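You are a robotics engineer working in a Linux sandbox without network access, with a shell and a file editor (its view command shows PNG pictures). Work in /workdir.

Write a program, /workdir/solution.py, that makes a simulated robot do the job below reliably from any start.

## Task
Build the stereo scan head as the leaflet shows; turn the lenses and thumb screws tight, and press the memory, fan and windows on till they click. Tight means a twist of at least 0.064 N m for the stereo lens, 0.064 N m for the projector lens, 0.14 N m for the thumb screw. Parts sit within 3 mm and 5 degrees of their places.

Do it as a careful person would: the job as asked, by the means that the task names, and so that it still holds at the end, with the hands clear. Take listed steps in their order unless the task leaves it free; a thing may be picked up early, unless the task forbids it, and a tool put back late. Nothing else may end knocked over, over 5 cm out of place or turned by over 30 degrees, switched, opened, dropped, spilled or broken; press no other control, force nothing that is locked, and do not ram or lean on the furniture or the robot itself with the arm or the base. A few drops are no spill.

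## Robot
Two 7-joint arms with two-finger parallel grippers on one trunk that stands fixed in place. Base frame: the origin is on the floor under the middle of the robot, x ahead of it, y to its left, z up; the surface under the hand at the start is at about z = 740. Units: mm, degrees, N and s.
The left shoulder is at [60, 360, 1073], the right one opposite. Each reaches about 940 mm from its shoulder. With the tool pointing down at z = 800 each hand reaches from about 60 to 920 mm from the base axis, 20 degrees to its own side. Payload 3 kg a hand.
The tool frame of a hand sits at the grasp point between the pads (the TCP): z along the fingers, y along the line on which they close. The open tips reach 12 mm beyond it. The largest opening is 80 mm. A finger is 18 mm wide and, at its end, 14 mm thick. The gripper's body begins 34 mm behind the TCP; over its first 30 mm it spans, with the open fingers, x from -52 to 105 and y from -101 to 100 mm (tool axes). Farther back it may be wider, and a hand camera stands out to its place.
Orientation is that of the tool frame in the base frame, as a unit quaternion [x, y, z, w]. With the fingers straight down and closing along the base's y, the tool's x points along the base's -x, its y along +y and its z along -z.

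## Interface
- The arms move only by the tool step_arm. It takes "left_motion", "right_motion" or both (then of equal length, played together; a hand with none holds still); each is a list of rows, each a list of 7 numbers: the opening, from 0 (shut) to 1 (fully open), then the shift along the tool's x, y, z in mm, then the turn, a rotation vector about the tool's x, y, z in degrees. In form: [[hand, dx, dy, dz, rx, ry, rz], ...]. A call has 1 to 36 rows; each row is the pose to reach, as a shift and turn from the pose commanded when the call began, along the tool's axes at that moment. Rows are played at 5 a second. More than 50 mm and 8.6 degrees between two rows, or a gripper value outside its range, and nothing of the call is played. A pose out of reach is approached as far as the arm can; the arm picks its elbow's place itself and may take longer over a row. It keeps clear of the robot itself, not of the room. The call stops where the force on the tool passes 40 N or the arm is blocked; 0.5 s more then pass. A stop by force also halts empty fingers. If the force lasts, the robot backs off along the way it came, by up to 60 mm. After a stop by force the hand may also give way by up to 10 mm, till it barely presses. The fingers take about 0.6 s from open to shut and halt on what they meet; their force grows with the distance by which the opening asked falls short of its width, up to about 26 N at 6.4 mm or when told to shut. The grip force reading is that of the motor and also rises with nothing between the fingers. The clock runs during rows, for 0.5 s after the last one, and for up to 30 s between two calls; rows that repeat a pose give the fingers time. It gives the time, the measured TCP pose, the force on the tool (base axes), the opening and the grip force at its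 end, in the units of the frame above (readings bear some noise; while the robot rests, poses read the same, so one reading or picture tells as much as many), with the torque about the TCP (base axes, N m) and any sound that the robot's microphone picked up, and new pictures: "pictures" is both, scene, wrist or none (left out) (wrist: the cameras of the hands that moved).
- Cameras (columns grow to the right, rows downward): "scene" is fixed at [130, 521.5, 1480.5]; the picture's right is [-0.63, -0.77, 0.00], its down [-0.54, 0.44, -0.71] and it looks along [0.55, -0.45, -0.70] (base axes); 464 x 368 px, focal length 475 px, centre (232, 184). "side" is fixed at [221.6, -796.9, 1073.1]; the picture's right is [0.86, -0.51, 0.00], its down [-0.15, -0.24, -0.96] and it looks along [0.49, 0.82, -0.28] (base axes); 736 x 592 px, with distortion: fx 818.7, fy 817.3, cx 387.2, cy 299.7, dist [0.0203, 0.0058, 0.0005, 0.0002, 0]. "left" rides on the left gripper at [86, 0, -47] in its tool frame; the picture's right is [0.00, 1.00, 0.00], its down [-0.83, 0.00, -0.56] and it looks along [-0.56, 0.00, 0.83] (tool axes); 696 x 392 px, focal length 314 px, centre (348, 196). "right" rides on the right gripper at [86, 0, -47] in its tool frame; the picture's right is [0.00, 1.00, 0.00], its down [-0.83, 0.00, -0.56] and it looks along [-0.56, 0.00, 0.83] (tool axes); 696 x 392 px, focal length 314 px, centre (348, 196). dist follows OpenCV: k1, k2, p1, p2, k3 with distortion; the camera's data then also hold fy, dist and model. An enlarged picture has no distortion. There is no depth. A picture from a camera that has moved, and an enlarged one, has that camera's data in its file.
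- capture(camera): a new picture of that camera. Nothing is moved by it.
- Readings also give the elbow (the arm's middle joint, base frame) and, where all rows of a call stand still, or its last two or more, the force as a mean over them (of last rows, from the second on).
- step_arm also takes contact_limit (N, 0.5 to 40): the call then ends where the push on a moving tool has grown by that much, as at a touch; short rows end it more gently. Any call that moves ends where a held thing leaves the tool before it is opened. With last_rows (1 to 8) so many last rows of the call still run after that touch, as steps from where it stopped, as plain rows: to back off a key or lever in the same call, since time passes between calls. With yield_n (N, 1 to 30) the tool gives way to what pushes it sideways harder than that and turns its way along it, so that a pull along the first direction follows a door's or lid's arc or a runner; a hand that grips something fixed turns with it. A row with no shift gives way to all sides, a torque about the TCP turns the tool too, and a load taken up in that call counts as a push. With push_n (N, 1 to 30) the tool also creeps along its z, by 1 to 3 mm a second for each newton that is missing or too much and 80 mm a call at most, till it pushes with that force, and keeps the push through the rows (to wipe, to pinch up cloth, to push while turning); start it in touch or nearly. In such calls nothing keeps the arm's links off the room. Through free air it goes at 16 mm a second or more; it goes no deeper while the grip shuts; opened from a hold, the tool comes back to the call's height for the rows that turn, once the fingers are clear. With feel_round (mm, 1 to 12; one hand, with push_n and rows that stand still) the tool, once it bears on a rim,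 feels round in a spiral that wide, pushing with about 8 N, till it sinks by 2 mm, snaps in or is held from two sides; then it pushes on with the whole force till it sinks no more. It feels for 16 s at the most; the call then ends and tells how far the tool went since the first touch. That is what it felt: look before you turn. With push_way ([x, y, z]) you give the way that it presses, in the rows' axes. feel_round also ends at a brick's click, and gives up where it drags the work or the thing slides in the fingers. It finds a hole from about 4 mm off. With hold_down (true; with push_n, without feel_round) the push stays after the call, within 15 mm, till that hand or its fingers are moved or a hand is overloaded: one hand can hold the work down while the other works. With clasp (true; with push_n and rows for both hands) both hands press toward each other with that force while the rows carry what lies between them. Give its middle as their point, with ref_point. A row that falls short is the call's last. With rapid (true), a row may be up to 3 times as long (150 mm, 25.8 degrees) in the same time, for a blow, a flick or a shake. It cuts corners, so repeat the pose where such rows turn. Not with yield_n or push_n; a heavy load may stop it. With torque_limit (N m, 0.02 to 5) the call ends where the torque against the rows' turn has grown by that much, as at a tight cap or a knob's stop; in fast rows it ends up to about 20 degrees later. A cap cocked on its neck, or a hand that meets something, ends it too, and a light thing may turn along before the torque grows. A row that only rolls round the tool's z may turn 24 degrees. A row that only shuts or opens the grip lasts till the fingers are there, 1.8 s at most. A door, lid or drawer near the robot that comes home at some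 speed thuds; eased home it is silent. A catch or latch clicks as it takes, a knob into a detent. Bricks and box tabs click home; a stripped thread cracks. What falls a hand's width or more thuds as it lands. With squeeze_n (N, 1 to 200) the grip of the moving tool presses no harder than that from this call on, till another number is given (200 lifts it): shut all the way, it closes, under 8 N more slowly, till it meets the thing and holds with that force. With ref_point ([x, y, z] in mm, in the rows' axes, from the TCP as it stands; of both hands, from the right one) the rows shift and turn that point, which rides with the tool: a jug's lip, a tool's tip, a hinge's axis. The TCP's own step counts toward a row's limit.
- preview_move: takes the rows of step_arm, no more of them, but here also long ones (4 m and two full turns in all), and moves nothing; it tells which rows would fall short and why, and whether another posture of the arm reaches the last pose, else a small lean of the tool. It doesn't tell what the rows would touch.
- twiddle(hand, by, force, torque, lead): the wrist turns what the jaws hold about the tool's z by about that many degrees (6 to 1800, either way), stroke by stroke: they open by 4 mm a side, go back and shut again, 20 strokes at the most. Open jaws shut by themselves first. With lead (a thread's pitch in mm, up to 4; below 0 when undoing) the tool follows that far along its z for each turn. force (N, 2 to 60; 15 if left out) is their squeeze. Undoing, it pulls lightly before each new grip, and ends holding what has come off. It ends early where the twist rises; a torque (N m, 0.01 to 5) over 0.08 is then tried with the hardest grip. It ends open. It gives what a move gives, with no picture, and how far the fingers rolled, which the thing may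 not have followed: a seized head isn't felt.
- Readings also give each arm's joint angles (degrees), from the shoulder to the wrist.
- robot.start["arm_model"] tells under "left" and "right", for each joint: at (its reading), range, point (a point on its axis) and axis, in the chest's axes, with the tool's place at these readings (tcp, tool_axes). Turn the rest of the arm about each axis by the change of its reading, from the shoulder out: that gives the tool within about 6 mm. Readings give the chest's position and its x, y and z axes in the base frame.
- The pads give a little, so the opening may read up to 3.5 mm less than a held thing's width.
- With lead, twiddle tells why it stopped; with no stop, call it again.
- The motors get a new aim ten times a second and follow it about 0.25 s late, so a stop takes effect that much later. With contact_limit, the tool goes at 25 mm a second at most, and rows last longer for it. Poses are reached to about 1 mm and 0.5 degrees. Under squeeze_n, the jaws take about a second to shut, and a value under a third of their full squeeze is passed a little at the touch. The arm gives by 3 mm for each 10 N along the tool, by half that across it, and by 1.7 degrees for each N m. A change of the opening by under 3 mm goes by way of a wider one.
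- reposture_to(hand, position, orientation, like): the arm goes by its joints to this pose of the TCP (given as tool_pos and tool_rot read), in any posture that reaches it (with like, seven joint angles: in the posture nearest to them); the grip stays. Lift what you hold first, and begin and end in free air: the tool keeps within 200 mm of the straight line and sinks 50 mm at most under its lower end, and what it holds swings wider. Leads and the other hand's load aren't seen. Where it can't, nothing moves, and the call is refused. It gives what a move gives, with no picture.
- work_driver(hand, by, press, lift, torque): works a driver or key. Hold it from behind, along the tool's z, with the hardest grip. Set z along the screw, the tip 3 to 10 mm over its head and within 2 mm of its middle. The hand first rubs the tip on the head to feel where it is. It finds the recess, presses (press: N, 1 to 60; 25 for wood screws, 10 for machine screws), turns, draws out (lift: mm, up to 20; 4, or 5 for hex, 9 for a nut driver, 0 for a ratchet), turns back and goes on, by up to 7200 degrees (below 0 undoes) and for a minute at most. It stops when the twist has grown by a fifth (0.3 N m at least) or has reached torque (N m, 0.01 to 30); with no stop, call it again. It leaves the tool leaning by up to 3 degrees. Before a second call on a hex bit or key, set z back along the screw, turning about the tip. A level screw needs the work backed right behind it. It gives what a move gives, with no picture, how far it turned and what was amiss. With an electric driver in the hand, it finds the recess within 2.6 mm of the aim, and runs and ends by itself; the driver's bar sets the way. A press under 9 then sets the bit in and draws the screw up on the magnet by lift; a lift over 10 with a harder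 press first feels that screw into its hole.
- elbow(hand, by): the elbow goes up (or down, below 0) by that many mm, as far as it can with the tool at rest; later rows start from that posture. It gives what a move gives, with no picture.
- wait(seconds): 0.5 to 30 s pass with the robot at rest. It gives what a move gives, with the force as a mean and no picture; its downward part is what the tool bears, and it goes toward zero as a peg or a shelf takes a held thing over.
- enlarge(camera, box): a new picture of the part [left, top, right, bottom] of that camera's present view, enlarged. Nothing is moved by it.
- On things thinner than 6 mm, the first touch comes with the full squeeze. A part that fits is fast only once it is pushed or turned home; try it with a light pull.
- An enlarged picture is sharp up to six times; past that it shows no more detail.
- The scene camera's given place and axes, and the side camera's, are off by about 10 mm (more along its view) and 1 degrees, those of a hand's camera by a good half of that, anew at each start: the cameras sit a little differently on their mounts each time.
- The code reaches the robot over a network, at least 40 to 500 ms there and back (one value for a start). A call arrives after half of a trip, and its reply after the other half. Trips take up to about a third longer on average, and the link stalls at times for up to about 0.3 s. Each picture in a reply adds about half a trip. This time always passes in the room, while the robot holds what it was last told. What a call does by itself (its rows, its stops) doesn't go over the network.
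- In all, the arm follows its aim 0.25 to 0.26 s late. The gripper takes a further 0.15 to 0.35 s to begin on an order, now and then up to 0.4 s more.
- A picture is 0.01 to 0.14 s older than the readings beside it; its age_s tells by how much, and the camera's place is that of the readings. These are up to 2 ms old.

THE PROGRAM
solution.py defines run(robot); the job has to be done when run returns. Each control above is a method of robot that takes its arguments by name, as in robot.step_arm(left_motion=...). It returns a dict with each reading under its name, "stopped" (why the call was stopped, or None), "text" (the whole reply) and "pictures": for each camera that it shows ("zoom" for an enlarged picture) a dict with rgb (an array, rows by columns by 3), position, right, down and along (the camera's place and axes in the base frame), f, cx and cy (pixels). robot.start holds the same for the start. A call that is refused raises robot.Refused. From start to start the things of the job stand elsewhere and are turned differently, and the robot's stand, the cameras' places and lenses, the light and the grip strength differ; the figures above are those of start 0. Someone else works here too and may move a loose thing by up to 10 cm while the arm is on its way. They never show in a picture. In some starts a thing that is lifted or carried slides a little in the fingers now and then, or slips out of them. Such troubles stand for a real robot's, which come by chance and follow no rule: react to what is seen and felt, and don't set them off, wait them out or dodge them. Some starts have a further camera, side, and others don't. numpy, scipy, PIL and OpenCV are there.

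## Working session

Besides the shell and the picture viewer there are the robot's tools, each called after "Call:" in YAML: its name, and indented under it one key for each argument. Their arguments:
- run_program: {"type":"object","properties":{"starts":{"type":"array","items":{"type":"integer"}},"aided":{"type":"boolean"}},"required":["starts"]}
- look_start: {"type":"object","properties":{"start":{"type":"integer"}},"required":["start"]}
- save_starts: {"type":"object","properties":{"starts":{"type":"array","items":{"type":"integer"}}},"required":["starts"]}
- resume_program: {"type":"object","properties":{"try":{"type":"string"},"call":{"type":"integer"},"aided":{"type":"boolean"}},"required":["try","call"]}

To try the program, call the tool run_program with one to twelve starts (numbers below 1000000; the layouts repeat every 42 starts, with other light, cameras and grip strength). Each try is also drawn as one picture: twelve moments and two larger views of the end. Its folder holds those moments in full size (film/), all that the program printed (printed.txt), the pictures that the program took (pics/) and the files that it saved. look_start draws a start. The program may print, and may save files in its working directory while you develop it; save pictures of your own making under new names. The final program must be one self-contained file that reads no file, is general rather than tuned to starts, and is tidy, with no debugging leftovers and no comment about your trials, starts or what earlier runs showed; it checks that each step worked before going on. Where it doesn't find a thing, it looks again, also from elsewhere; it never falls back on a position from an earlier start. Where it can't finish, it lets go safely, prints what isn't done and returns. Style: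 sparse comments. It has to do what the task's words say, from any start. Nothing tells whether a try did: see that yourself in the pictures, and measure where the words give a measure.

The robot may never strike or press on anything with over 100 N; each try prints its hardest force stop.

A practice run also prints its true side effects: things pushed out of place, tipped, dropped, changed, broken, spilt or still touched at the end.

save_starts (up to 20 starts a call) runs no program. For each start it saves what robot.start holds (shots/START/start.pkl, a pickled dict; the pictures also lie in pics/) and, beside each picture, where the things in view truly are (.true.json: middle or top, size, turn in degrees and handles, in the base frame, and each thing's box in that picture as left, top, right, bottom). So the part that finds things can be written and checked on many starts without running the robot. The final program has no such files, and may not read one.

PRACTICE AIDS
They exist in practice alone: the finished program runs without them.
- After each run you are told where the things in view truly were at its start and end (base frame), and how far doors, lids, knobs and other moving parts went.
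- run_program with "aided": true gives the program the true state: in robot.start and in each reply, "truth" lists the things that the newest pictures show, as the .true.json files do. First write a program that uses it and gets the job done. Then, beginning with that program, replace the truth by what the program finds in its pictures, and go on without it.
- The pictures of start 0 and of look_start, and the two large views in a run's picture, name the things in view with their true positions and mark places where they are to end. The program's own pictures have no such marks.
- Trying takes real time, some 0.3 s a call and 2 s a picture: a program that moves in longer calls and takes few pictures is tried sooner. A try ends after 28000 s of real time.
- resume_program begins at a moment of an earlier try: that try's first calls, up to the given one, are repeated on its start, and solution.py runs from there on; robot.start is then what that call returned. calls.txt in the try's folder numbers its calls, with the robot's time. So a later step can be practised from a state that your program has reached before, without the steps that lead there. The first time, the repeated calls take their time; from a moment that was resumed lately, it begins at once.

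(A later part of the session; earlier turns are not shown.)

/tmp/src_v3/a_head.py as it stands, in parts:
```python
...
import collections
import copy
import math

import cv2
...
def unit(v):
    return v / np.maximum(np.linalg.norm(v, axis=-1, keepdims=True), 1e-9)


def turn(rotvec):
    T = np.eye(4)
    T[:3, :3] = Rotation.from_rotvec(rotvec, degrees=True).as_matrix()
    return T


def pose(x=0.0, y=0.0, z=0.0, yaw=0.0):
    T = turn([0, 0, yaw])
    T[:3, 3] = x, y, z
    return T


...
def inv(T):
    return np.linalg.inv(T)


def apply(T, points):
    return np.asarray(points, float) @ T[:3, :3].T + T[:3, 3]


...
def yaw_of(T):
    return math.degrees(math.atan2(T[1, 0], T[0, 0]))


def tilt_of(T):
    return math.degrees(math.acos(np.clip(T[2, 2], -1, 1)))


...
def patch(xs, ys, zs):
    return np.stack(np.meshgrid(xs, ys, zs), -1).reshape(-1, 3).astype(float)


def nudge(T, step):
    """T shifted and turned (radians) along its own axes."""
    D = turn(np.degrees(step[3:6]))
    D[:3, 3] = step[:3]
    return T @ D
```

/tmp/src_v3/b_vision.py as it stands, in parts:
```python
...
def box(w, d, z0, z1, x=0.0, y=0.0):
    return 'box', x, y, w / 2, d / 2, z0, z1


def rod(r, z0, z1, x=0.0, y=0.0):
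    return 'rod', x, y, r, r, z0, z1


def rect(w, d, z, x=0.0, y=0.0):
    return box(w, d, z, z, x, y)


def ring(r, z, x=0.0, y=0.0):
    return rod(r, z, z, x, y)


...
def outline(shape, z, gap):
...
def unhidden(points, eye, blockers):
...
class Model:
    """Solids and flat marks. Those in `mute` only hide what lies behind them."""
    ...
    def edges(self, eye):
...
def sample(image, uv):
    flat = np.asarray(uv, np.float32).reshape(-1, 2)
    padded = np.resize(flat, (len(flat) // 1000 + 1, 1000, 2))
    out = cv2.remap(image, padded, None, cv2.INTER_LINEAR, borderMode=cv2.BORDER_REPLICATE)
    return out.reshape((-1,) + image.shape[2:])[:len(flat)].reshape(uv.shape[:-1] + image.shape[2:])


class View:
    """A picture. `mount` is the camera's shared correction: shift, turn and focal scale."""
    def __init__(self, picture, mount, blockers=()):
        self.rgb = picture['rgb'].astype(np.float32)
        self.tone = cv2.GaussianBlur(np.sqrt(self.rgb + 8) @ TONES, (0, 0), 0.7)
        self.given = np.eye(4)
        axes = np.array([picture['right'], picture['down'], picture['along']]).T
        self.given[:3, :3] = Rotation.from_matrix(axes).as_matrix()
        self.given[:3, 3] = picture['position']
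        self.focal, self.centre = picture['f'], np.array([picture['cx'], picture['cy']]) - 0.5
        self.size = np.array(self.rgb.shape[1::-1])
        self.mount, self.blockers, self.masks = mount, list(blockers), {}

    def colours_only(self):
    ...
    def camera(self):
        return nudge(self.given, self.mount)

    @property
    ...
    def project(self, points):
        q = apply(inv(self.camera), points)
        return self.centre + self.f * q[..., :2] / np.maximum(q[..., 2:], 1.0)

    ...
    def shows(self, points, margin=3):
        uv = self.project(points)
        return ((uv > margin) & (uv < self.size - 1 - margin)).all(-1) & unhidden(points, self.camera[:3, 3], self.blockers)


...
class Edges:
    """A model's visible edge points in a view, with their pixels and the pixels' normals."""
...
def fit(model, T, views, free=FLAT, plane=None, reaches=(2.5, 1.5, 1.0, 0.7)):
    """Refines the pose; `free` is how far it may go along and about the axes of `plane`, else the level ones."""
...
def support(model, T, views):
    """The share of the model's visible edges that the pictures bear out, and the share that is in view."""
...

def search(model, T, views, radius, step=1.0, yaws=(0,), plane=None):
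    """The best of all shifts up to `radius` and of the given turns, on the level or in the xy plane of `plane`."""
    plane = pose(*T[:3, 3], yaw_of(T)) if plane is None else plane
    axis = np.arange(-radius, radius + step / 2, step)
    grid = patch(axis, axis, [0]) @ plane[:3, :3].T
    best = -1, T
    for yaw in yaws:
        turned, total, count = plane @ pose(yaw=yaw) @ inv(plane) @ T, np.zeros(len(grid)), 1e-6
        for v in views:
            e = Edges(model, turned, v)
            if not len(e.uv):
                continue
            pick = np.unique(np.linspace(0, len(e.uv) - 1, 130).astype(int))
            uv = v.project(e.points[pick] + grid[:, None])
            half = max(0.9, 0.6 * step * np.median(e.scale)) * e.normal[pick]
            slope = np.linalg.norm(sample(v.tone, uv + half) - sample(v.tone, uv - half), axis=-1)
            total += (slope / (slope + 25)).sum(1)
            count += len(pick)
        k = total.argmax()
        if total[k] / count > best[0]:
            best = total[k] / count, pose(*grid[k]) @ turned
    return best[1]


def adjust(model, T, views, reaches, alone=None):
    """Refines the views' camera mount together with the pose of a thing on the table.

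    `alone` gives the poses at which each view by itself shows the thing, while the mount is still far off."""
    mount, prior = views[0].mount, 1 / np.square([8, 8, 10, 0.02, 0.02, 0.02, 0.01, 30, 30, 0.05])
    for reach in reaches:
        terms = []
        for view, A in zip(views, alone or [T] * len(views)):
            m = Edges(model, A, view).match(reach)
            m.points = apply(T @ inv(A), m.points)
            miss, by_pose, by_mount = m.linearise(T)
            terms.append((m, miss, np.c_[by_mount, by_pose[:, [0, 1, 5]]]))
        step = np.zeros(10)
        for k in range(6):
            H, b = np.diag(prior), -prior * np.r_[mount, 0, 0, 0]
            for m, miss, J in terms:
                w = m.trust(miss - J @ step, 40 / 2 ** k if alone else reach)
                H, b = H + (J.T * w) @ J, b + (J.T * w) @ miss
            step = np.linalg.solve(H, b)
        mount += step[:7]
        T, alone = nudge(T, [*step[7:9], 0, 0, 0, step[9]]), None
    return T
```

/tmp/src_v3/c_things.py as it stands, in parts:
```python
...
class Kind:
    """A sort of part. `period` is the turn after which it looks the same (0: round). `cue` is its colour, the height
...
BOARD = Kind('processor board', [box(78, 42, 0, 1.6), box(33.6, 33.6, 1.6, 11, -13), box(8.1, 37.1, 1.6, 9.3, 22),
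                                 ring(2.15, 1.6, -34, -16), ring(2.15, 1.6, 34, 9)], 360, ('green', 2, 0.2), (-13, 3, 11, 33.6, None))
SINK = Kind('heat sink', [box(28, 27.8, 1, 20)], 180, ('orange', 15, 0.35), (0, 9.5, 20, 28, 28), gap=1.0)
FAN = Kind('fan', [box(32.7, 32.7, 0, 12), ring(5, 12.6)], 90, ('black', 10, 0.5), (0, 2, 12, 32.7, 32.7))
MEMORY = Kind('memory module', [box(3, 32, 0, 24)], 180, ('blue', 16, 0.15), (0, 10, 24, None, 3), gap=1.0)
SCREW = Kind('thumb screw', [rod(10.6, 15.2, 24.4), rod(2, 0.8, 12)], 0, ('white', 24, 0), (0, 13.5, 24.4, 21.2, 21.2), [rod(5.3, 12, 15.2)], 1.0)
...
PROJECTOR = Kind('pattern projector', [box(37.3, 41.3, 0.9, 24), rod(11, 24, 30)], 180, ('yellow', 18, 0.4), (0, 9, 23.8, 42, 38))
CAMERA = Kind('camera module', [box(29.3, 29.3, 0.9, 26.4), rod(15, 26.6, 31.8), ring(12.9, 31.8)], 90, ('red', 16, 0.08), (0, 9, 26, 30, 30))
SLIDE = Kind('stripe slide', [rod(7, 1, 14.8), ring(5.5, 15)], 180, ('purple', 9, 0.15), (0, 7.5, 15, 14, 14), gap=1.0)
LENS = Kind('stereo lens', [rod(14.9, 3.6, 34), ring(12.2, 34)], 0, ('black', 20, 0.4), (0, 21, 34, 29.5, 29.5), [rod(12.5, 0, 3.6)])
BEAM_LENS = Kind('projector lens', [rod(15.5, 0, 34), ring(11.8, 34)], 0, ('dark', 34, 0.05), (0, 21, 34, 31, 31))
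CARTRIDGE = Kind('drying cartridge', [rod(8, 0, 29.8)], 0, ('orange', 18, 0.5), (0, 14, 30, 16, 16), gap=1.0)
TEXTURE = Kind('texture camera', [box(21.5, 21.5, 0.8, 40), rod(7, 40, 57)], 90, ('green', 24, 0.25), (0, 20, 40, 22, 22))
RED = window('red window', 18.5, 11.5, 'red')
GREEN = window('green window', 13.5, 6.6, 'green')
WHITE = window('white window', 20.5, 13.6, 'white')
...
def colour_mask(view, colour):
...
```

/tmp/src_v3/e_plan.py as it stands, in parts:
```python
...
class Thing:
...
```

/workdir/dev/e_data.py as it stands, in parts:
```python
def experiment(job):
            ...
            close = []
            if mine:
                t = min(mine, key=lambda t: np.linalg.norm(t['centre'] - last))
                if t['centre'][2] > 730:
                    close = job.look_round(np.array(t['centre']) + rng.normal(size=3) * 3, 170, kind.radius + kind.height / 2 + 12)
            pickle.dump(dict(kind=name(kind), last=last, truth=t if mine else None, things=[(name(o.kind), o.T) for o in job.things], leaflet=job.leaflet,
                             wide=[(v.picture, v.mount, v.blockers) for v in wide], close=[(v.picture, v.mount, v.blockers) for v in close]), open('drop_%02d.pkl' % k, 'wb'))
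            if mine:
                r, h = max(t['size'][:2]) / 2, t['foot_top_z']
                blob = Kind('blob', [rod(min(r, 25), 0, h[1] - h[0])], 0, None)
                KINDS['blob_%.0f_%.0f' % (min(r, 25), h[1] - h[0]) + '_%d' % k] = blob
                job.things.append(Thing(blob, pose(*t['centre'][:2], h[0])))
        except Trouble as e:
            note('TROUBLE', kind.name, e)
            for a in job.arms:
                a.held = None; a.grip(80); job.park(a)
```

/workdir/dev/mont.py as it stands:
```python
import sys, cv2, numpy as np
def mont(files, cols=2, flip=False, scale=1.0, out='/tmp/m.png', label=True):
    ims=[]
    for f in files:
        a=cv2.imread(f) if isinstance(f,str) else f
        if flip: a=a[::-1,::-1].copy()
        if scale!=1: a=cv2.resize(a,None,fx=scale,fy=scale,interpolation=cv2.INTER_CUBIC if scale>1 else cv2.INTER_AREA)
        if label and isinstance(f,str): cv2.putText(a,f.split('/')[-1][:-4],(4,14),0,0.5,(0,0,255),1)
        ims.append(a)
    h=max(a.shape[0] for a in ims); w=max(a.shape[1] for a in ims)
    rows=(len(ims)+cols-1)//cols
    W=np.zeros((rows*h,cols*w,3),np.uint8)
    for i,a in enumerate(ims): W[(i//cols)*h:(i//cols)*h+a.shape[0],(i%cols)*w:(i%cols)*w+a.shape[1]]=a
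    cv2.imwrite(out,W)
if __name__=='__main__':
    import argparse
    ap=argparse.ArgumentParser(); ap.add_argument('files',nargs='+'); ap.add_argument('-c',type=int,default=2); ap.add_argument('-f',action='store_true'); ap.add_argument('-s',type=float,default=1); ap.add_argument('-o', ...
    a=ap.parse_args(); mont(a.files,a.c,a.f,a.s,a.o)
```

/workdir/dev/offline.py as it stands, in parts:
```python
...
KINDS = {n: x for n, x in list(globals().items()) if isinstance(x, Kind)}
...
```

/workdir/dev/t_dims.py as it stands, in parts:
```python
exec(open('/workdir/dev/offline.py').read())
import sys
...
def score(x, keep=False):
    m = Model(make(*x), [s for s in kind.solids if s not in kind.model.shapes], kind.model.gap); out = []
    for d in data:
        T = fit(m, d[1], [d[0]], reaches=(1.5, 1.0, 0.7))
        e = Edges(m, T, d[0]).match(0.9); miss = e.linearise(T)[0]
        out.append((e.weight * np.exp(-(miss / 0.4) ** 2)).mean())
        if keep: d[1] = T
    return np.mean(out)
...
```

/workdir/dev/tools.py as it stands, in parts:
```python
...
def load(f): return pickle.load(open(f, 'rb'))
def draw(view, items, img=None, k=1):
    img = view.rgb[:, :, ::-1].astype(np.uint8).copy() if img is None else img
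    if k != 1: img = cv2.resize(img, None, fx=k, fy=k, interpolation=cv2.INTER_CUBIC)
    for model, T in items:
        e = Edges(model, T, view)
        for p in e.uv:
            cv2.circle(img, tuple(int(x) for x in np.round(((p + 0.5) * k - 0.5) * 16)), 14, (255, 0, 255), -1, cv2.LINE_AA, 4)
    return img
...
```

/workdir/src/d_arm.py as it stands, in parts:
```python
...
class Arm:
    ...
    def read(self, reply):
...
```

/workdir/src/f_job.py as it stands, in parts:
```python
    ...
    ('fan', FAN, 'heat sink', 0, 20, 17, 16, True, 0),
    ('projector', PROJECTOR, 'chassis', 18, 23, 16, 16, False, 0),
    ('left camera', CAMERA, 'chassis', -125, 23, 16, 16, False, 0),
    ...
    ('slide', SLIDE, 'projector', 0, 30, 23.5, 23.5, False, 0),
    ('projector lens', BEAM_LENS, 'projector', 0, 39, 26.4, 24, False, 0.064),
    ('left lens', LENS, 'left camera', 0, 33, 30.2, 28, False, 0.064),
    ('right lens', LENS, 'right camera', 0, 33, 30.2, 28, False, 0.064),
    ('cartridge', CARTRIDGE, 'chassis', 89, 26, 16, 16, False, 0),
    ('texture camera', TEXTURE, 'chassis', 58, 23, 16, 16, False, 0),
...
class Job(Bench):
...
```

View /tmp/m.png

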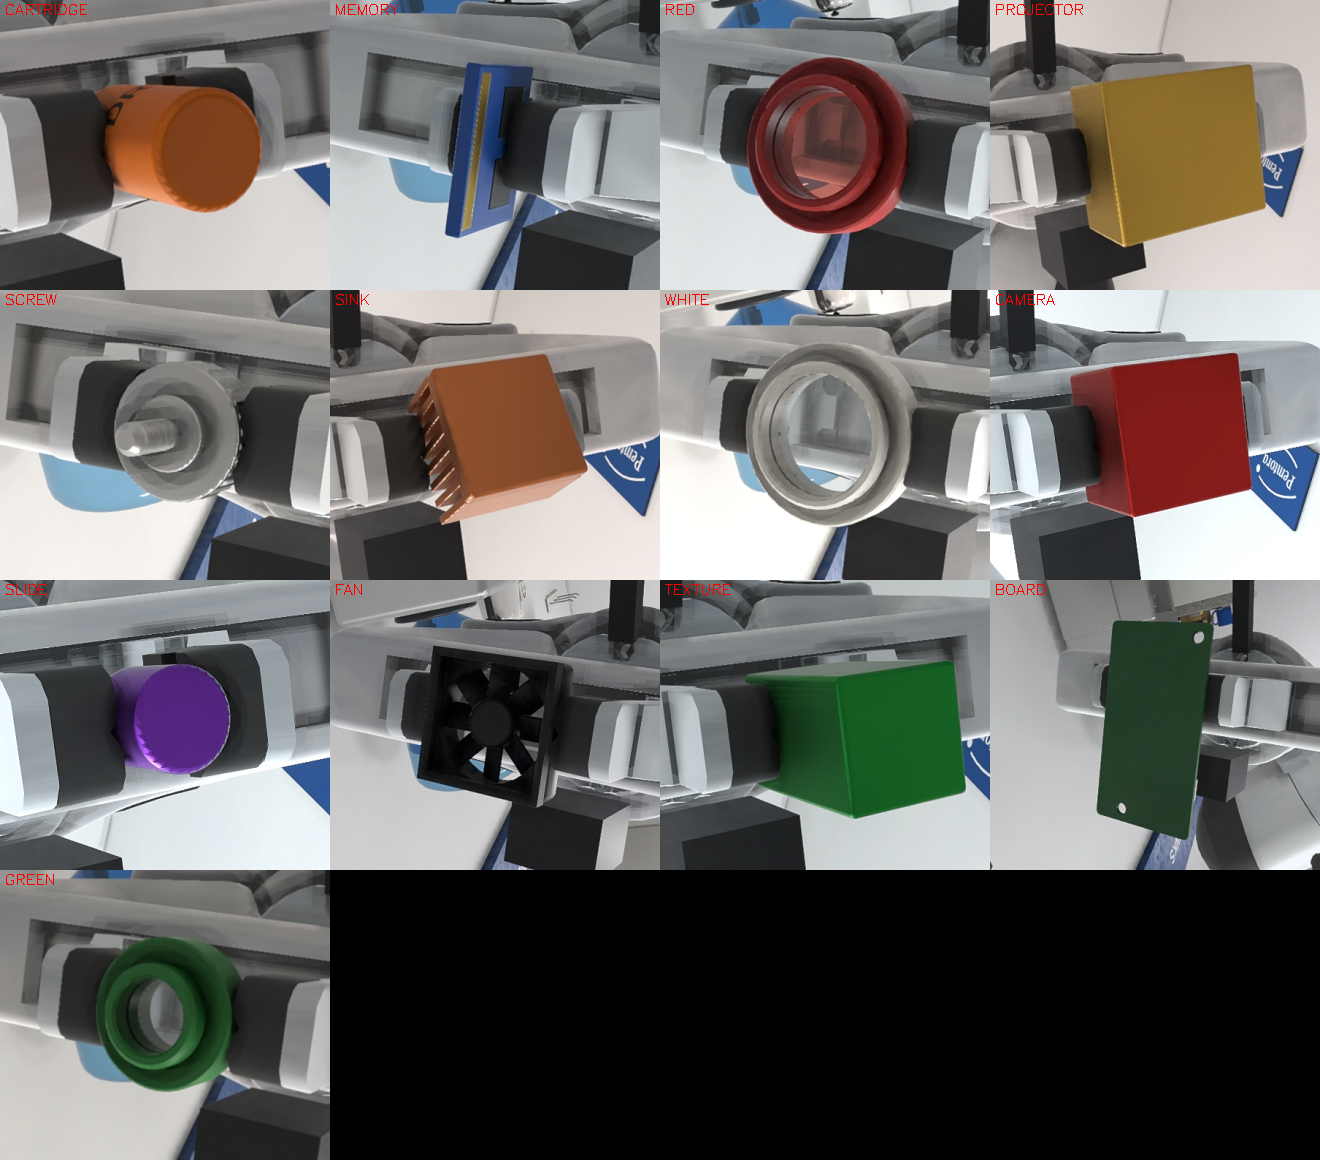

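```bash
cd /workdir; cat > dev/drops.py <<'E'
exec(open('/workdir/dev/offline.py').read())
def load_drop(path):
    D = pickle.load(open(path, 'rb')); D['path'] = path.split('/')[-2][:3] + '_' + path.split('start')[1].replace('/drop_', '_')[:-4]
    for k in ('wide', 'close'): D[k] = [View(*x) for x in D[k]]
    job = Job(types.SimpleNamespace(start=pickle.load(open('/workdir/shots/0/start.pkl', 'rb'))))
    for n, T in D['things']:
        if n.startswith('blob'):
            r, h = map(float, n.split('_')[1:3]); k = Kind('blob', [rod(r, 0, max(h, 1))], 0, ('any', 0, 0))
        else: k = KINDS[n]
        job.things.append(Thing(k, T))
    job.leaflet = D['leaflet']; job.named = {'chassis': job.things[0]}; D['job'] = job
    return D
PATHS = sorted(glob.glob('/workdir/runs/*/drop_*.pkl'))
E
python3 - <<'E'
exec(open('dev/drops.py').read())
rows=[]
for p in PATHS:
    D=pickle.load(open(p,'rb')); t=D['truth']
    rows.append((D['kind'],p,t,len(D['close']),D['last']))
for k in sorted({r[0] for r in rows}):
    print(k, '; '.join('%s t%s z%s d%.0f n%d'%(r[1].split('start')[1].replace('/drop_','_')[:-4], r[2]['tilt'], r[2]['foot_top_z'][0]-740, np.hypot(*(np.array(r[2]['centre'])-r[4])[:2]), r[3]) if r[2] else r[1].split('start')[1].replace('/drop_','_')[:-4]+' none' for r in rows if r[0]==k))
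def sheet(kinds,out):
    ims=[]
    for k,p,t,n,_ in sorted(rows,key=lambda r:r[0]):
        if k in kinds and n:
            D=pickle.load(open(p,'rb'))
            a=D['close'][0][0]['rgb'][:,:,::-1]; h,w=a.shape[:2]
            a=cv2.resize(a[:,(w-h)//2:(w+h)//2],(220,220),interpolation=cv2.INTER_AREA); cv2.putText(a,p.split('start')[1].replace('/drop_','_')[:-4]+' t%d'%t['tilt'],(4,14),0,0.5,(0,0,255),1); ims.append(a)
    mont(ims,6,out=out)
sheet({'BEAM_LENS','LENS','SCREW','MEMORY','SLIDE','CARTRIDGE'},'/tmp/m.png')
sheet({'BOARD','FAN','SINK','RED','GREEN','WHITE','CAMERA','PROJECTOR','TEXTURE'},'/tmp/m2.png')
E
```

```text
BEAM_LENS 11_07 t90 z-5.0 d3 n3; 14_09 t180 z0.0 d89 n3; 16_08 t0 z0.0 d45 n3; 17_05 t90 z-6.0 d102 n3
BOARD 10_09 t0 z0.0 d10 n3; 11_08 t10 z0.0 d12 n3; 12_06 t180 z0.0 d160 n3; 13_13 t180 z0.0 d32 n3; 15_05 t0 z0.0 d102 n3; 16_12 t0 z23.0 d7 n3; 17_11 t0 z0.0 d23 n3
CAMERA 11_11 t170 z-1.0 d11 n3; 12_08 t90 z0.0 d31 n3; 13_09 t0 z-740.0 d529 n0; 15_00 t180 z0.0 d106 n3; 16_01 t0 z0.0 d78 n3; 17_03 t90 z0.0 d204 n3
CARTRIDGE 10_11 t94 z-3.0 d80 n3; 11_10 t90 z-2.0 d60 n3; 12_05 t0 z0.0 d80 n3; 13_04 t90 z0.0 d55 n3; 14_08 t90 z-1.0 d16 n3; 15_01 t90 z-3.0 d57 n3; 16_00 t90 z0.0 d81 n3; 17_09 t90 z0.0 d35 n3
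FAN 11_00 t180 z0.0 d77 n3; 14_12 t180 z0.0 d3 n3; 16_15 t0 z0.0 d17 n3
GREEN 10_06 none; 11_02 none; 13_05 none; 14_07 none; 17_10 none
LENS 10_05 t180 z-740.0 d228 n0; 11_04 t90 z-1.0 d137 n3; 13_02 t90 z-745.0 d557 n0; 14_11 t90 z0.0 d59 n3; 15_03 t180 z0.0 d68 n3; 16_07 t90 z-1.0 d166 n3; 17_00 t180 z0.0 d83 n3
MEMORY 10_07 t90 z0.0 d218 n3; 11_12 t90 z0.0 d22 n3; 12_00 t90 z0.0 d40 n3; 16_10 t90 z16.0 d15 n3; 17_02 t90 z0.0 d26 n3
PROJECTOR 10_08 t0 z0.0 d23 n3; 11_05 t0 z0.0 d131 n3; 13_07 t20 z-1.0 d47 n3; 14_03 none; 15_02 t0 z0.0 d249 n3; 16_04 t90 z0.0 d112 n3; 17_08 t161 z-6.0 d51 n3
RED 11_06 none; 13_00 none; 14_10 none; 17_04 none
SCREW 10_00 t90 z-4.0 d33 n3; 10_01 none; 11_01 t61 z-9.0 d56 n3; 11_14 none; 12_13 none; 13_06 t61 z-11.0 d72 n3; 13_12 none; 14_01 none; 14_14 t180 z16.0 d56 n3; 16_03 none; 16_06 t180 z0.0 d49 n3; 17_14 t180 z-740.0 d224 n0
SINK 10_02 t0 z0.0 d103 n3; 11_13 t87 z16.0 d28 n3; 12_15 t90 z0.0 d175 n3; 13_14 t0 z0.0 d1 n3; 14_00 t0 z0.0 d5 n3; 17_15 t180 z-740.0 d186 n0
SLIDE 10_13 t90 z-1.0 d83 n3; 11_03 t0 z0.0 d179 n3; 12_12 t180 z16.0 d34 n3; 13_15 t90 z-1.0 d124 n3; 14_04 t90 z-1.0 d37 n3; 16_13 t0 z0.0 d96 n3; 17_13 t90 z0.0 d81 n3
TEXTURE 10_12 t90 z0.0 d172 n3; 12_10 t90 z0.0 d13 n3; 13_03 t90 z0.0 d134 n3; 14_02 t90 z0.0 d85 n3; 15_06 t90 z0.0 d68 n3; 16_02 t0 z0.0 d15 n3; 17_12 t90 z0.0 d54 n3
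WHITE 10_10 none; 11_09 none; 12_09 none; 13_08 none; 14_13 none; 16_09 none; 17_06 none
```

View /tmp/m.png

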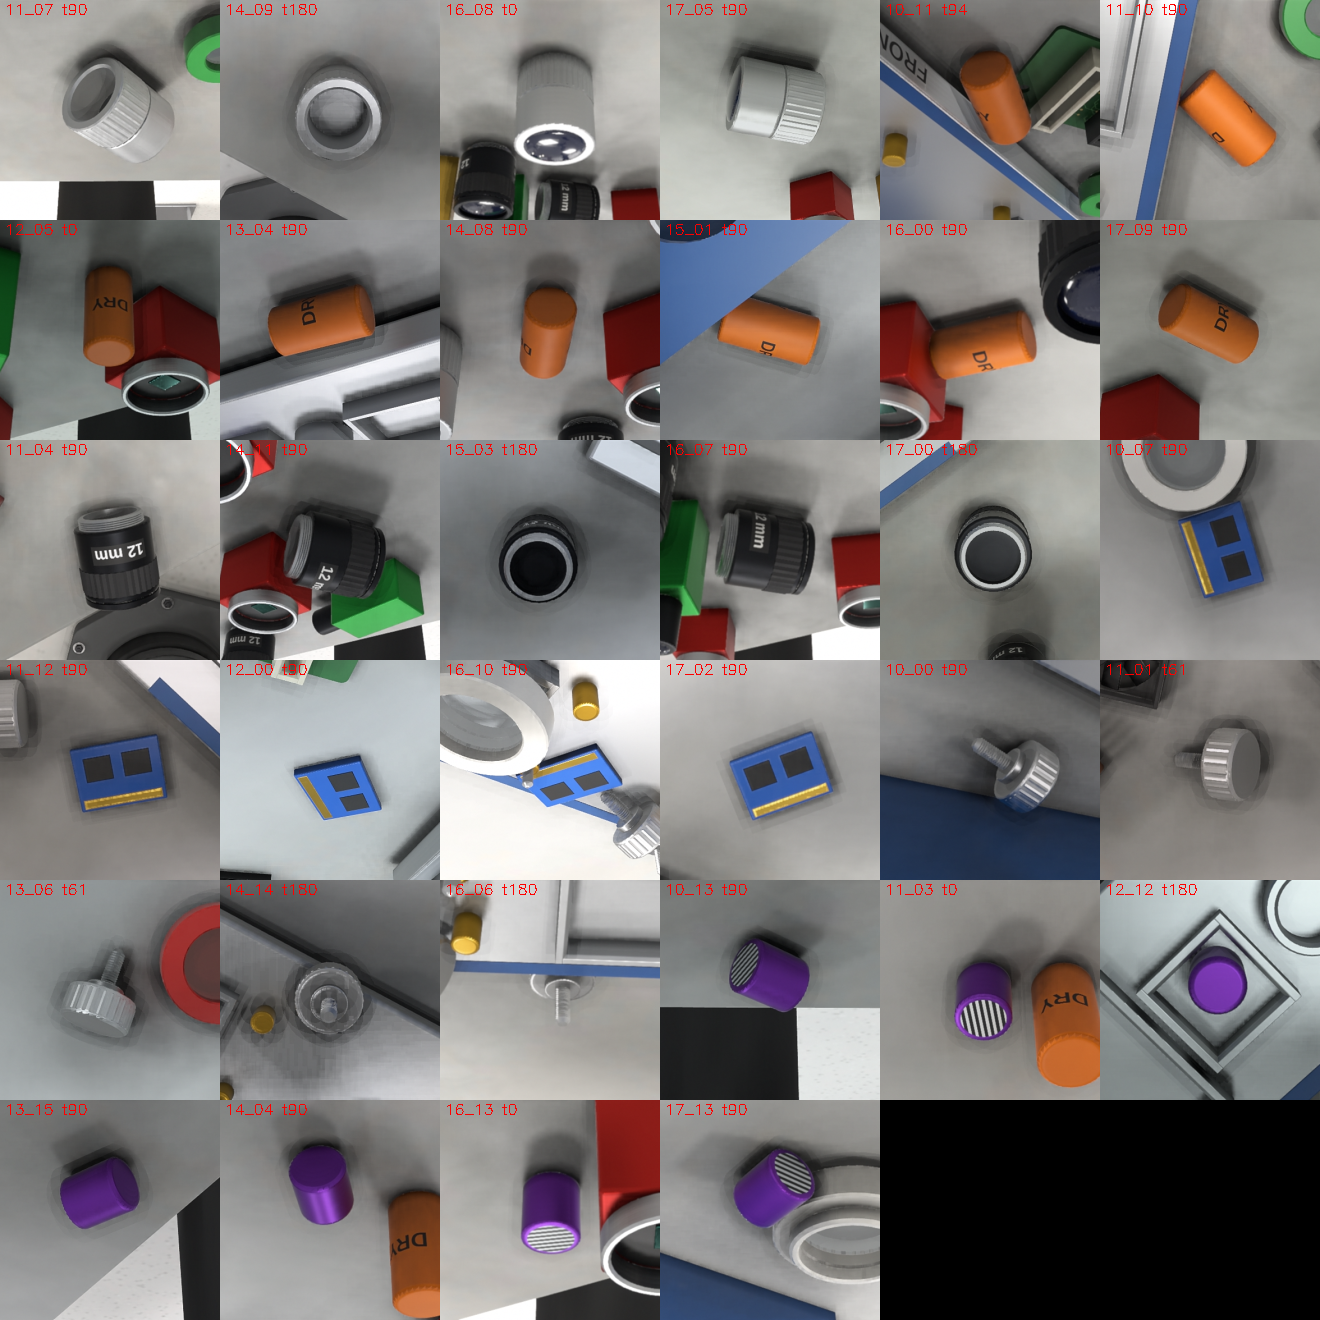

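View /tmp/m2.png

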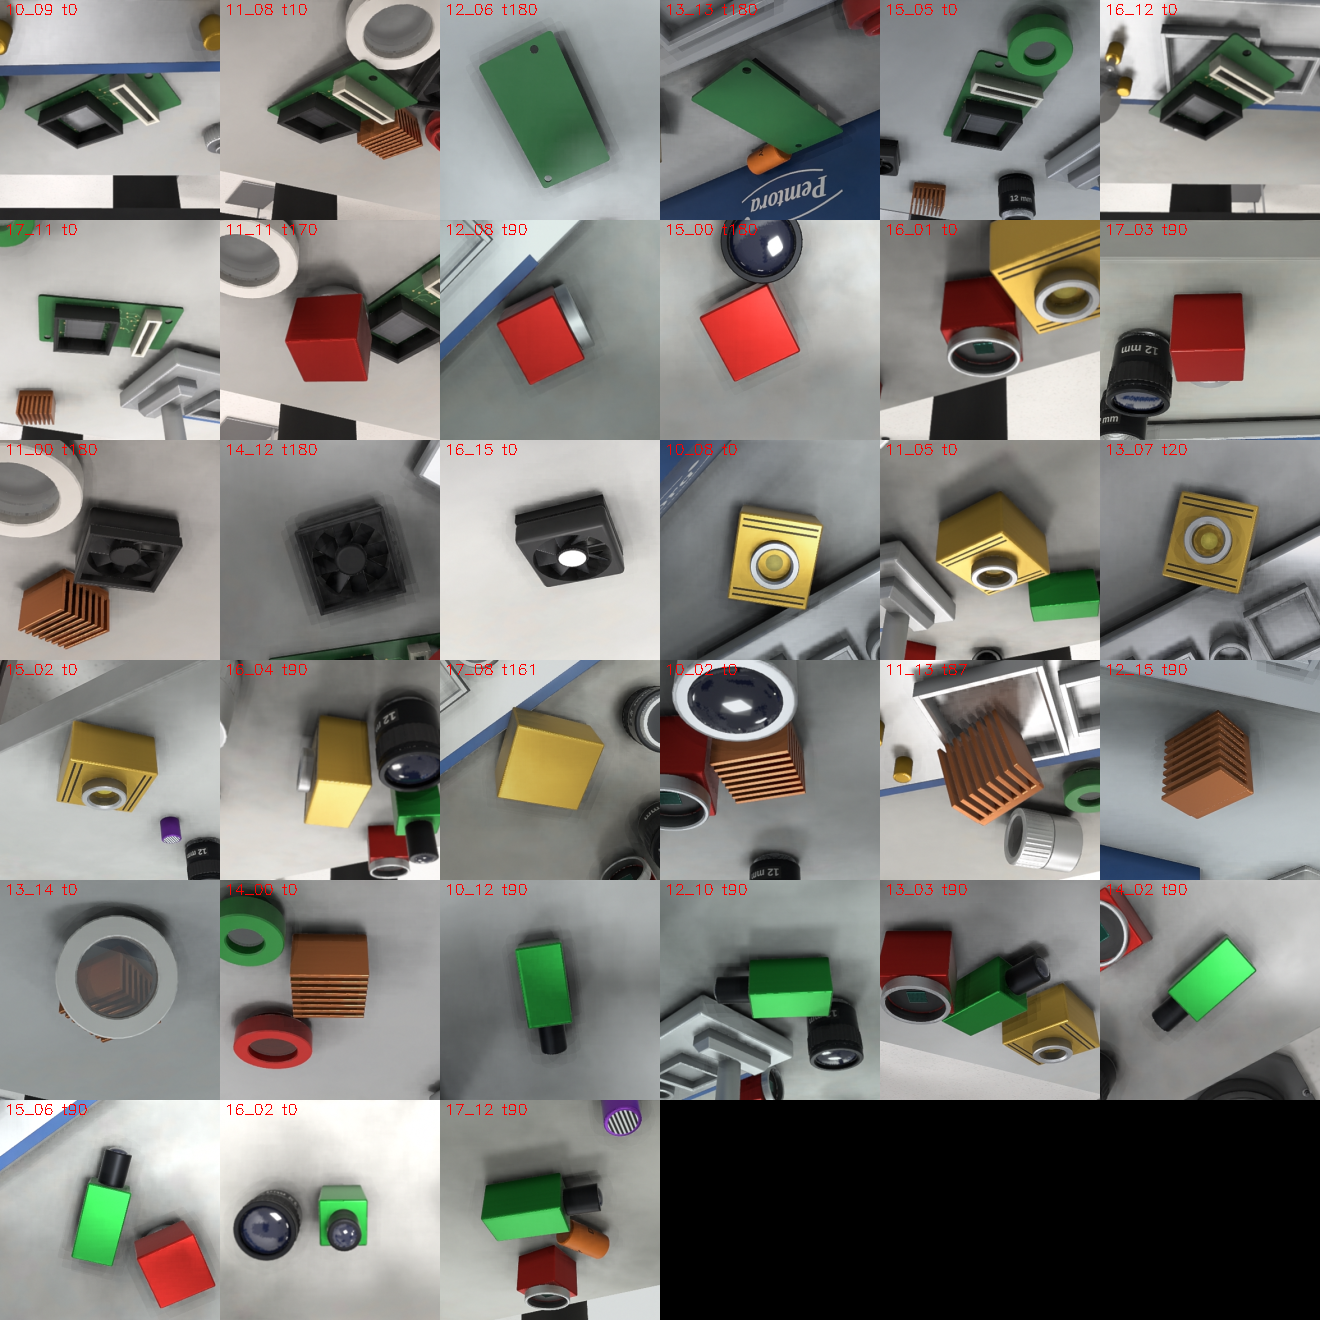

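```bash
cd /workdir
cat > src/c_x_fallen.py <<'E'
# ---------------------------------------------------------------- finding a thing however it lies

def within(shape, points, grow):
    kind, x, y, a, b, z0, z1 = shape
    dx, dy, z = (points - [x, y, 0]).T
    aside = np.hypot(dx, dy) < a + grow if kind == 'rod' else (np.abs(dx) < a + grow) & (np.abs(dy) < b + grow)
    return aside & (z > z0 - grow) & (z < z1 + grow)


def surface(solids, gap):
    """Evenly spread points on the solids' outside, and their normals."""
    points, normals = [], []
    for s in solids:
        _, x, y, a, b, z0, z1 = s
        xs, ys, zs = (low + (np.arange(n) + 0.5) * (high - low) / n for low, high in ((x - a, x + a), (y - b, y + b), (z0, z1))
                      for n in [max(1, round((high - low) / gap))])
        for z, up in ((z0, -1), (z1, 1)):
            face = patch(xs, ys, [z])
            points.append(face[within(s, face, 0.01)]), normals.append(np.tile([0, 0, up], (len(points[-1]), 1)))
        for p, way in (part for z in zs for part in outline(s, z, gap)):
            points.append(p), normals.append(np.cross(way, [0, 0, 1]))
    points, normals = np.concatenate(points), np.concatenate(normals)
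    outside = ~np.any([within(s, points + 0.3 * normals, 0) for s in solids], axis=0)
    return points[outside], normals[outside]


class Likeness:
    """A part as seen from any side: its edges, with further `marks`, and its colours. Later coats hide earlier ones."""

    def __init__(self, kind, marks, *coats):
        self.model = Model(set(kind.model.shapes + kind.solids + marks), gap=kind.model.gap)
        self.colours = list(dict.fromkeys(c[0] for c in coats if c[0]))
        points, normals = surface(kind.solids, (kind.radius + kind.height / 2) / 16)
        colour = np.zeros(len(points), int)
        for name, shape in coats[1:]:
            colour[within(shape, points, 0.05)] = self.colours.index(name) if name else -1
        self.points, self.normals, self.colour = (a[colour >= 0] for a in (points, normals, colour))

    def agreement(self, T, view, shifts=np.zeros((1, 3)), count=2000):
        """How much of the surface in view has its colour, at each of the shifts, and how much is in view."""
        eye = apply(inv(T), view.camera[:3, 3])
        facing = (unit(eye - self.points) * self.normals).sum(1)
        pick = np.flatnonzero(facing > 0.15)
        pick = pick[::len(pick) // count + 1]
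        points = apply(T, self.points[pick])
        weight = facing[pick] * view.shows(points) * unhidden(self.points[pick] + 0.3 * self.normals[pick], eye, [(np.eye(4), self.model.solids)])
        uv, good = view.project(points + shifts[:, None]), np.zeros(len(shifts))
        for i, colour in enumerate(self.colours):
            these = self.colour[pick] == i
            if these.any():
                good += sample(colour_map(view, colour), uv[:, these]) @ weight[these]
        return good, weight.sum()


FINS = [box(28, 1.6, 4, 20, 0, y) for y in np.linspace(-13.1, 13.1, 7)]
CHIPS = [box(3.1, 9.6, 10, 20.5, 0, y) for y in (-7, 7)]
CONTACTS = box(3.1, 29, 1, 5)
LIKENESS = {kind: Likeness(kind, *rest) for kind, *rest in (
    (BOARD, [], ['green'], ('black', box(33.6, 33.6, 2, 11, -13)), (None, rect(30, 30, 11, -13)), ('pale', box(8.1, 37.1, 2, 9.3, 22))),
    (SINK, FINS, ['orange']),
    (FAN, [], ['black'], (None, rod(15, 0, 12)), ('black', ring(5, 0)), ('pale', ring(4.6, 12))),
    (MEMORY, CHIPS + [CONTACTS], ['blue'], ('black', CHIPS[0]), ('black', CHIPS[1]), ('yellow', CONTACTS)),
    (SCREW, [], ['pale']),
    (PROJECTOR, [], ['yellow'], ('pale', rod(11, 24.5, 30)), (None, ring(8, 30))),
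    (CAMERA, [], ['red'], ('pale', rod(15, 26.6, 31.8)), (None, ring(12.9, 31.8))),
    (SLIDE, [], ['purple'], ('grey', ring(5.5, 14.8))),
    (LENS, [], ['black'], ('pale', rod(12.5, 0, 3.4)), ('black', ring(10, 0))),
    (BEAM_LENS, [ring(11, 0)], ['pale'], ('black', ring(11.8, 34))),
    (CARTRIDGE, [], ['orange']),
    (TEXTURE, [], ['green'], ('black', rod(7, 40.5, 57))),
    *((kind, [ring(kind.model.shapes[1][3] - 1, 0)], [colour], (None, rod(kind.model.shapes[1][3], 0, 13)))
      for kind, colour in ((RED, 'red'), (GREEN, 'green'), (WHITE, 'pale'))))}


def colour_map(view, colour):
    """How well each pixel suits the colour, from 0 to 1."""
    if (colour,) not in view.masks:
        _, saturation, value = view.hsv
        grey = np.maximum(np.clip((0.45 - saturation) / 0.15, 0, 1), value < 0.15)
        light = np.clip((value - 0.45) / 0.25, 0, 1)
        shades = {'grey': grey, 'pale': grey * light, 'black': grey * (1 - light)}
        view.masks[colour,] = np.float32(shades[colour] if colour in shades else colour_mask(view, colour))
    return view.masks[colour,]


def likeness(kind, T, views):
    """How well the pictures bear out the thing's edges and its colours."""
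    look = LIKENESS[kind]
    good, seen = np.sum([np.hstack(look.agreement(T, v)) for v in views], axis=0)
    return support(look.model, T, views)[0], good / max(seen, 1e-6)


def attitudes(kind, step):
    """Turns about the thing's middle, some `step` degrees apart, that differ in looks."""
    period = 0 if kind.round else kind.period
    for tilt in np.linspace(0, 180, 2 * round(90 / step) + 1):
        for yaw in np.linspace(0, 360, max(1, round(360 / step * math.sin(math.radians(tilt)))), endpoint=False):
            for spin in np.linspace(0, period, max(1, 4 * round(period / step / 4)), endpoint=False):
                yield pose(yaw=yaw) @ turn([tilt, 0, 0]) @ pose(yaw=spin)


def best_shift(kind, T, views, step, n):
    """The best of the shifts of T by up to n steps each way, with a rough score."""
    look, axis = LIKENESS[kind], step * np.arange(-n, n + 1)
    shifts = patch(axis, axis, axis)
    good, seen = np.sum([np.hstack(look.agreement(T, v, shifts, 70)) for v in views], axis=0)[:, None][[slice(0, -1), -1][0]][:, 0], 0
    return T


def recognise(kind, views, point):
    pass
E
sed -n '/^def colour_mask/,/return view.masks/p' src/c_things.py | head -8
```

```text
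def colour_mask(view, colour):
    if colour not in view.masks:
        pixels = view.rgb[::4, ::4].reshape(-1, 3)
        pale = pixels[np.ptp(pixels, axis=1) < 0.25 * pixels.max(1)]
        grey = np.median(pale if len(pale) > 50 else pixels, axis=0)
        hue, saturation, value = cv2.split(cv2.cvtColor(cv2.blur(view.rgb, (2, 2)) / grey.astype(np.float32), cv2.COLOR_RGB2HSV))
        if colour in ('dark', 'black'):
            mask = (value < (0.62 if colour == 'dark' else 0.38)) & ((saturation < 0.45) | (value < 0.25))
```

```bash
cd /workdir; python3 - <<'E'
p='src/b_vision.py'; s=open(p).read()
s=s.replace('''        self.mount, self.blockers, self.masks = mount, list(blockers), {}
''','''        self.mount, self.blockers, self.masks, self.cameras = mount, list(blockers), {}, {}
''')
s=s.replace('''        return nudge(self.given, self.mount)
''','''        key = self.mount.tobytes()
        if key not in self.cameras:
            self.cameras[key] = nudge(self.given, self.mount)
        return self.cameras[key]

    @functools.cached_property
    def hsv(self):
        """Hue, saturation and value, with the table taken as a grey of value 1."""
        pixels = self.rgb[::4, ::4].reshape(-1, 3)
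        pale = pixels[np.ptp(pixels, axis=1) < 0.25 * pixels.max(1)]
        grey = np.median(pale if len(pale) > 50 else pixels, axis=0)
        return cv2.split(cv2.cvtColor(cv2.blur(self.rgb, (2, 2)) / grey.astype(np.float32), cv2.COLOR_RGB2HSV))
''')
a=s.index('def search('); b=s.index('def adjust(')
s=s[:a]+'''def contrast(model, T, views, shifts, step, count=130):
    """For each of the shifts, `step` apart, how much the pictures change across the model's edges."""
    total, used = np.zeros(len(shifts)), 1e-6
    for v in views:
        e = Edges(model, T, v)
        if len(e.uv):
            pick = np.unique(np.linspace(0, len(e.uv) - 1, count).astype(int))
            uv = v.project(e.points[pick] + shifts[:, None])
            half = max(0.9, 0.6 * step * np.median(e.scale)) * e.normal[pick]
            slope = np.linalg.norm(sample(v.tone, uv + half) - sample(v.tone, uv - half), axis=-1)
            total, used = total + (slope / (slope + 25)).sum(1), used + len(pick)
    return total / used


def search(model, T, views, radius, step=1.0, yaws=(0,)):
    """The best of all level shifts up to `radius` and of the given turns about the vertical."""
    plane, axis = pose(*T[:3, 3], yaw_of(T)), np.arange(-radius, radius + step / 2, step)
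    shifts = patch(axis, axis, [0]) @ plane[:3, :3].T
    turned = [plane @ pose(yaw=yaw) @ inv(plane) @ T for yaw in yaws]
    scores = np.array([contrast(model, A, views, shifts, step) for A in turned])
    i, k = np.unravel_index(scores.argmax(), scores.shape)
    return pose(*shifts[k]) @ turned[i]


'''+s[b:]
open(p,'w').write(s)
p='src/a_head.py'; s=open(p).read()
s=s.replace('import copy\n','import copy\nimport functools\n'); open(p,'w').write(s)
p='src/c_things.py'; s=open(p).read()
a=s.index('        pixels = view.rgb[::4'); b=s.index("        if colour in ('dark'")
s=s[:a]+'        hue, saturation, value = view.hsv\n'+s[b:]
open(p,'w').write(s)
p='src/c_x_fallen.py'; s=open(p).read()
a=s.index('    def agreement'); b=s.index('FINS =')
s=s[:a]+'''    def agreement(self, T, views, shifts=np.zeros((1, 3)), count=2000):
        """For each of the shifts, the share of the surface in view that has its colour."""
        good, seen = np.zeros(len(shifts)), 1e-6
        for view in views:
            eye = apply(inv(T), view.camera[:3, 3])
            facing = (unit(eye - self.points) * self.normals).sum(1)
            pick = np.flatnonzero(facing > 0.15)
            pick = pick[::len(pick) // count + 1]
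            points = apply(T, self.points[pick])
            free = view.shows(points) & unhidden(self.points[pick] + 0.3 * self.normals[pick], eye, [(np.eye(4), self.solids)])
            uv, weight = view.project(points + shifts[:, None]), facing[pick] * free
            for i in set(self.colour[pick]):
                these = self.colour[pick] == i
                good += sample(colour_map(view, self.colours[i]), uv[:, these]) @ weight[these]
            seen += weight.sum()
        return good / seen


'''+s[b:]
s=s.replace('''        self.model = Model(set(kind.model.shapes + kind.solids + marks), gap=kind.model.gap)
''','''        self.model, self.solids = Model(dict.fromkeys(kind.model.shapes + kind.solids + marks), gap=kind.model.gap), kind.solids
''')
s=s.replace('''        self.points, self.normals, self.colour = (a[colour >= 0] for a in (points, normals, colour))
''','''        keep = np.random.default_rng(0).permutation(np.flatnonzero(colour >= 0))
        self.points, self.normals, self.colour = points[keep], normals[keep], colour[keep]
''')
s=s.replace('''            pick = np.flatnonzero(facing > 0.15)
            pick = pick[::len(pick) // count + 1]
''','''            pick = np.flatnonzero(facing > 0.15)[:count]
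''')
s=s[:s.index('def likeness(')]+'''def attitudes(kind, step):
    """Orientations, some `step` degrees apart, that differ in looks."""
    period = 0 if kind.round else kind.period
    for tilt in np.linspace(0, 180, 2 * round(90 / step) + 1):
        for yaw in np.linspace(0, 360, max(1, round(360 / step * math.sin(math.radians(tilt)))), endpoint=False):
            for spin in np.linspace(0, period, max(1, round(period / step)), endpoint=False):
                yield pose(yaw=yaw) @ turn([tilt, 0, 0]) @ pose(yaw=spin)


def refine(kind, T, views, reaches=(2.5, 1.5, 1.0, 0.7)):
    """Fits all six ways, and scores the result by edges and colours."""
    look = LIKENESS[kind]
    T = fit(look.model, T, views, np.array([5, 5, 5, 0.2, 0.2, 1e-4 if kind.round else 0.2]), T @ pose(z=kind.height / 2), reaches)
    return (support(look.model, T, views)[0] + 2 * look.agreement(T, views)[0]) / 3, T


def recognise(kind, views, point):
    """The score and pose of the thing, with its middle near the point."""
    look, foot = LIKENESS[kind], pose(z=-kind.height / 2)

    def rough(M, step, n):
        shifts = patch(*[step * np.arange(-n, n + 1)] * 3)
        scores = contrast(look.model, M @ foot, views, shifts, step, 50) + look.agreement(M @ foot, views, shifts, 60)
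        return scores.max(), pose(*shifts[scores.argmax()]) @ M

    def best(scored, count):
        return [M for _, M in sorted(scored, key=lambda s: -s[0])[:count]]

    turns = patch([-7.5, 0, 7.5], [-7.5, 0, 7.5], [0] if kind.round else [-7.5, 0, 7.5])
    found = best((rough(pose(*point) @ R, 3, 2) for R in attitudes(kind, 22.5)), 12)
    found = [best((rough(M @ turn(r), 1.5, 1) for r in turns), 1)[0] for M in found]
    found = best((refine(kind, M @ foot, views) for M in found), 2)
    twins = [turn([180, 0, 0])] + ([] if kind.round else [pose(yaw=90), pose(yaw=180), turn([0, 180, 0]), turn([90, 0, 0]), turn([-90, 0, 0]), turn([0, 90, 0]), turn([0, -90, 0])])
    found += [rough(T @ inv(foot) @ R, 1.5, 3)[1] @ foot for T in found for R in twins]
    return max((refine(kind, T, views) for T in found), key=lambda s: s[0])
'''
open(p,'w').write(s)
E
cat > dev/t_rec.py <<'E'
import os; os.environ['OMP_NUM_THREADS']=os.environ['OPENBLAS_NUM_THREADS']='1'
exec(open('/workdir/dev/drops.py').read())
import time, multiprocessing
cv2.setNumThreads(1)
def one(p):
    D = load_drop(p); kind = KINDS[D['kind']]; t = D['truth']
    t0 = time.time()
    score, T = recognise(kind, D['close'], np.array(t['centre']) + np.random.default_rng(1).normal(size=3) * 2)
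    look = LIKENESS[kind]
    err = np.linalg.norm(apply(T, [0, 0, kind.height / 2]) - t['centre'])
    ok = abs(tilt_of(T) - t['tilt']) < 6 and err < 5
    ims = []
    for v in D['close']:
        a = draw(v, [(look.model, T)]); h, w = a.shape[:2]
        for q in np.linspace(0, 1, 20): cv2.circle(a, tuple(int(x) for x in v.project(apply(T, [0, 0, kind.height + 8 * q]))), 2, (0, 255, 255), -1)
        ims.append(cv2.resize(a[:, (w - h) // 2:(w + h) // 2], (260, 260), interpolation=cv2.INTER_AREA))
    a = np.hstack(ims); cv2.putText(a, D['path'], (4, 14), 0, 0.5, (0, 0, 255), 1)
    cv2.imwrite('/tmp/rec/%s.png' % D['path'], a); pickle.dump(T, open('/tmp/rec/%s.pkl' % D['path'], 'wb'))
    return '%s %-10s %s score %.2f (%.2f %.2f) tilt %.0f/%d err %.1f %.0fs' % ('ok ' if ok else 'BAD', D['kind'], D['path'], score, support(look.model, T, D['close'])[0], look.agreement(T, D['close'])[0], tilt_of(T), t['tilt'], err, time.time() - t0)
os.makedirs('/tmp/rec', exist_ok=True)
todo = []
for p in PATHS:
    D = pickle.load(open(p, 'rb'))
    if D['close'] and D['truth'] and (len(sys.argv) < 2 or D['kind'] in sys.argv[1:]): todo.append((D['kind'], p))
with multiprocessing.Pool(2) as pool:
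    for r in pool.imap(one, [p for _, p in sorted(todo)]): print(r, flush=True)
E
time python3 dev/t_rec.py
```

```text
ok  BEAM_LENS  027_11_07 score 0.84 (0.71 0.91) tilt 91/90 err 0.9 6s
BAD BEAM_LENS  027_14_09 score 0.74 (0.67 0.78) tilt 1/180 err 0.5 5s
ok  BEAM_LENS  027_16_08 score 0.73 (0.71 0.73) tilt 0/0 err 0.4 6s
ok  BEAM_LENS  027_17_05 score 0.82 (0.64 0.91) tilt 90/90 err 1.5 8s
ok  BOARD      027_10_09 score 0.73 (0.79 0.71) tilt 1/0 err 0.6 76s
ok  BOARD      027_11_08 score 0.75 (0.84 0.71) tilt 10/10 err 0.7 91s
ok  BOARD      027_12_06 score 0.87 (0.85 0.88) tilt 179/180 err 1.0 63s
ok  BOARD      027_13_13 score 0.69 (0.78 0.65) tilt 179/180 err 0.7 87s
ok  BOARD      027_15_05 score 0.73 (0.81 0.69) tilt 0/0 err 0.7 124s
ok  BOARD      027_16_12 score 0.68 (0.77 0.63) tilt 0/0 err 0.8 91s
ok  BOARD      027_17_11 score 0.74 (0.79 0.71) tilt 0/0 err 0.8 107s
ok  CAMERA     027_11_11 score 0.90 (0.83 0.94) tilt 170/170 err 1.2 36s
ok  CAMERA     027_12_08 score 0.92 (0.80 0.98) tilt 90/90 err 1.2 43s
ok  CAMERA     027_15_00 score 0.91 (0.78 0.97) tilt 179/180 err 1.0 37s
ok  CAMERA     027_16_01 score 0.86 (0.80 0.89) tilt 1/0 err 0.6 29s
ok  CAMERA     027_17_03 score 0.90 (0.84 0.93) tilt 90/90 err 0.2 38s
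ok  CARTRIDGE  027_10_11 score 0.91 (0.77 0.99) tilt 93/94 err 0.5 11s
ok  CARTRIDGE  027_11_10 score 0.92 (0.82 0.97) tilt 90/90 err 1.1 11s
ok  CARTRIDGE  027_12_05 score 0.91 (0.81 0.96) tilt 0/0 err 0.8 13s
ok  CARTRIDGE  027_13_04 score 0.93 (0.82 0.99) tilt 90/90 err 0.6 10s
ok  CARTRIDGE  027_14_08 score 0.92 (0.82 0.97) tilt 88/90 err 0.2 13s
ok  CARTRIDGE  027_15_01 score 0.90 (0.81 0.95) tilt 90/90 err 0.6 10s
ok  CARTRIDGE  027_16_00 score 0.91 (0.77 0.98) tilt 91/90 err 0.6 13s
ok  CARTRIDGE  027_17_09 score 0.90 (0.78 0.97) tilt 90/90 err 0.4 7s
ok  FAN        027_11_00 score 0.92 (0.77 0.99) tilt 180/180 err 0.9 37s
ok  FAN        027_14_12 score 0.90 (0.70 0.99) tilt 178/180 err 1.0 31s
ok  FAN        027_16_15 score 0.91 (0.75 0.99) tilt 1/0 err 0.2 32s
ok  LENS       027_11_04 score 0.85 (0.74 0.90) tilt 91/90 err 0.7 13s
ok  LENS       027_14_11 score 0.84 (0.69 0.91) tilt 89/90 err 0.7 14s
ok  LENS       027_15_03 score 0.85 (0.67 0.94) tilt 179/180 err 0.9 13s
ok  LENS       027_16_07 score 0.84 (0.69 0.91) tilt 91/90 err 0.9 13s
ok  LENS       027_17_00 score 0.87 (0.73 0.93) tilt 180/180 err 0.7 13s
Still running in the background as job /tmp/bash_jobs.1000/e294909d376e (pid 6069).
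```

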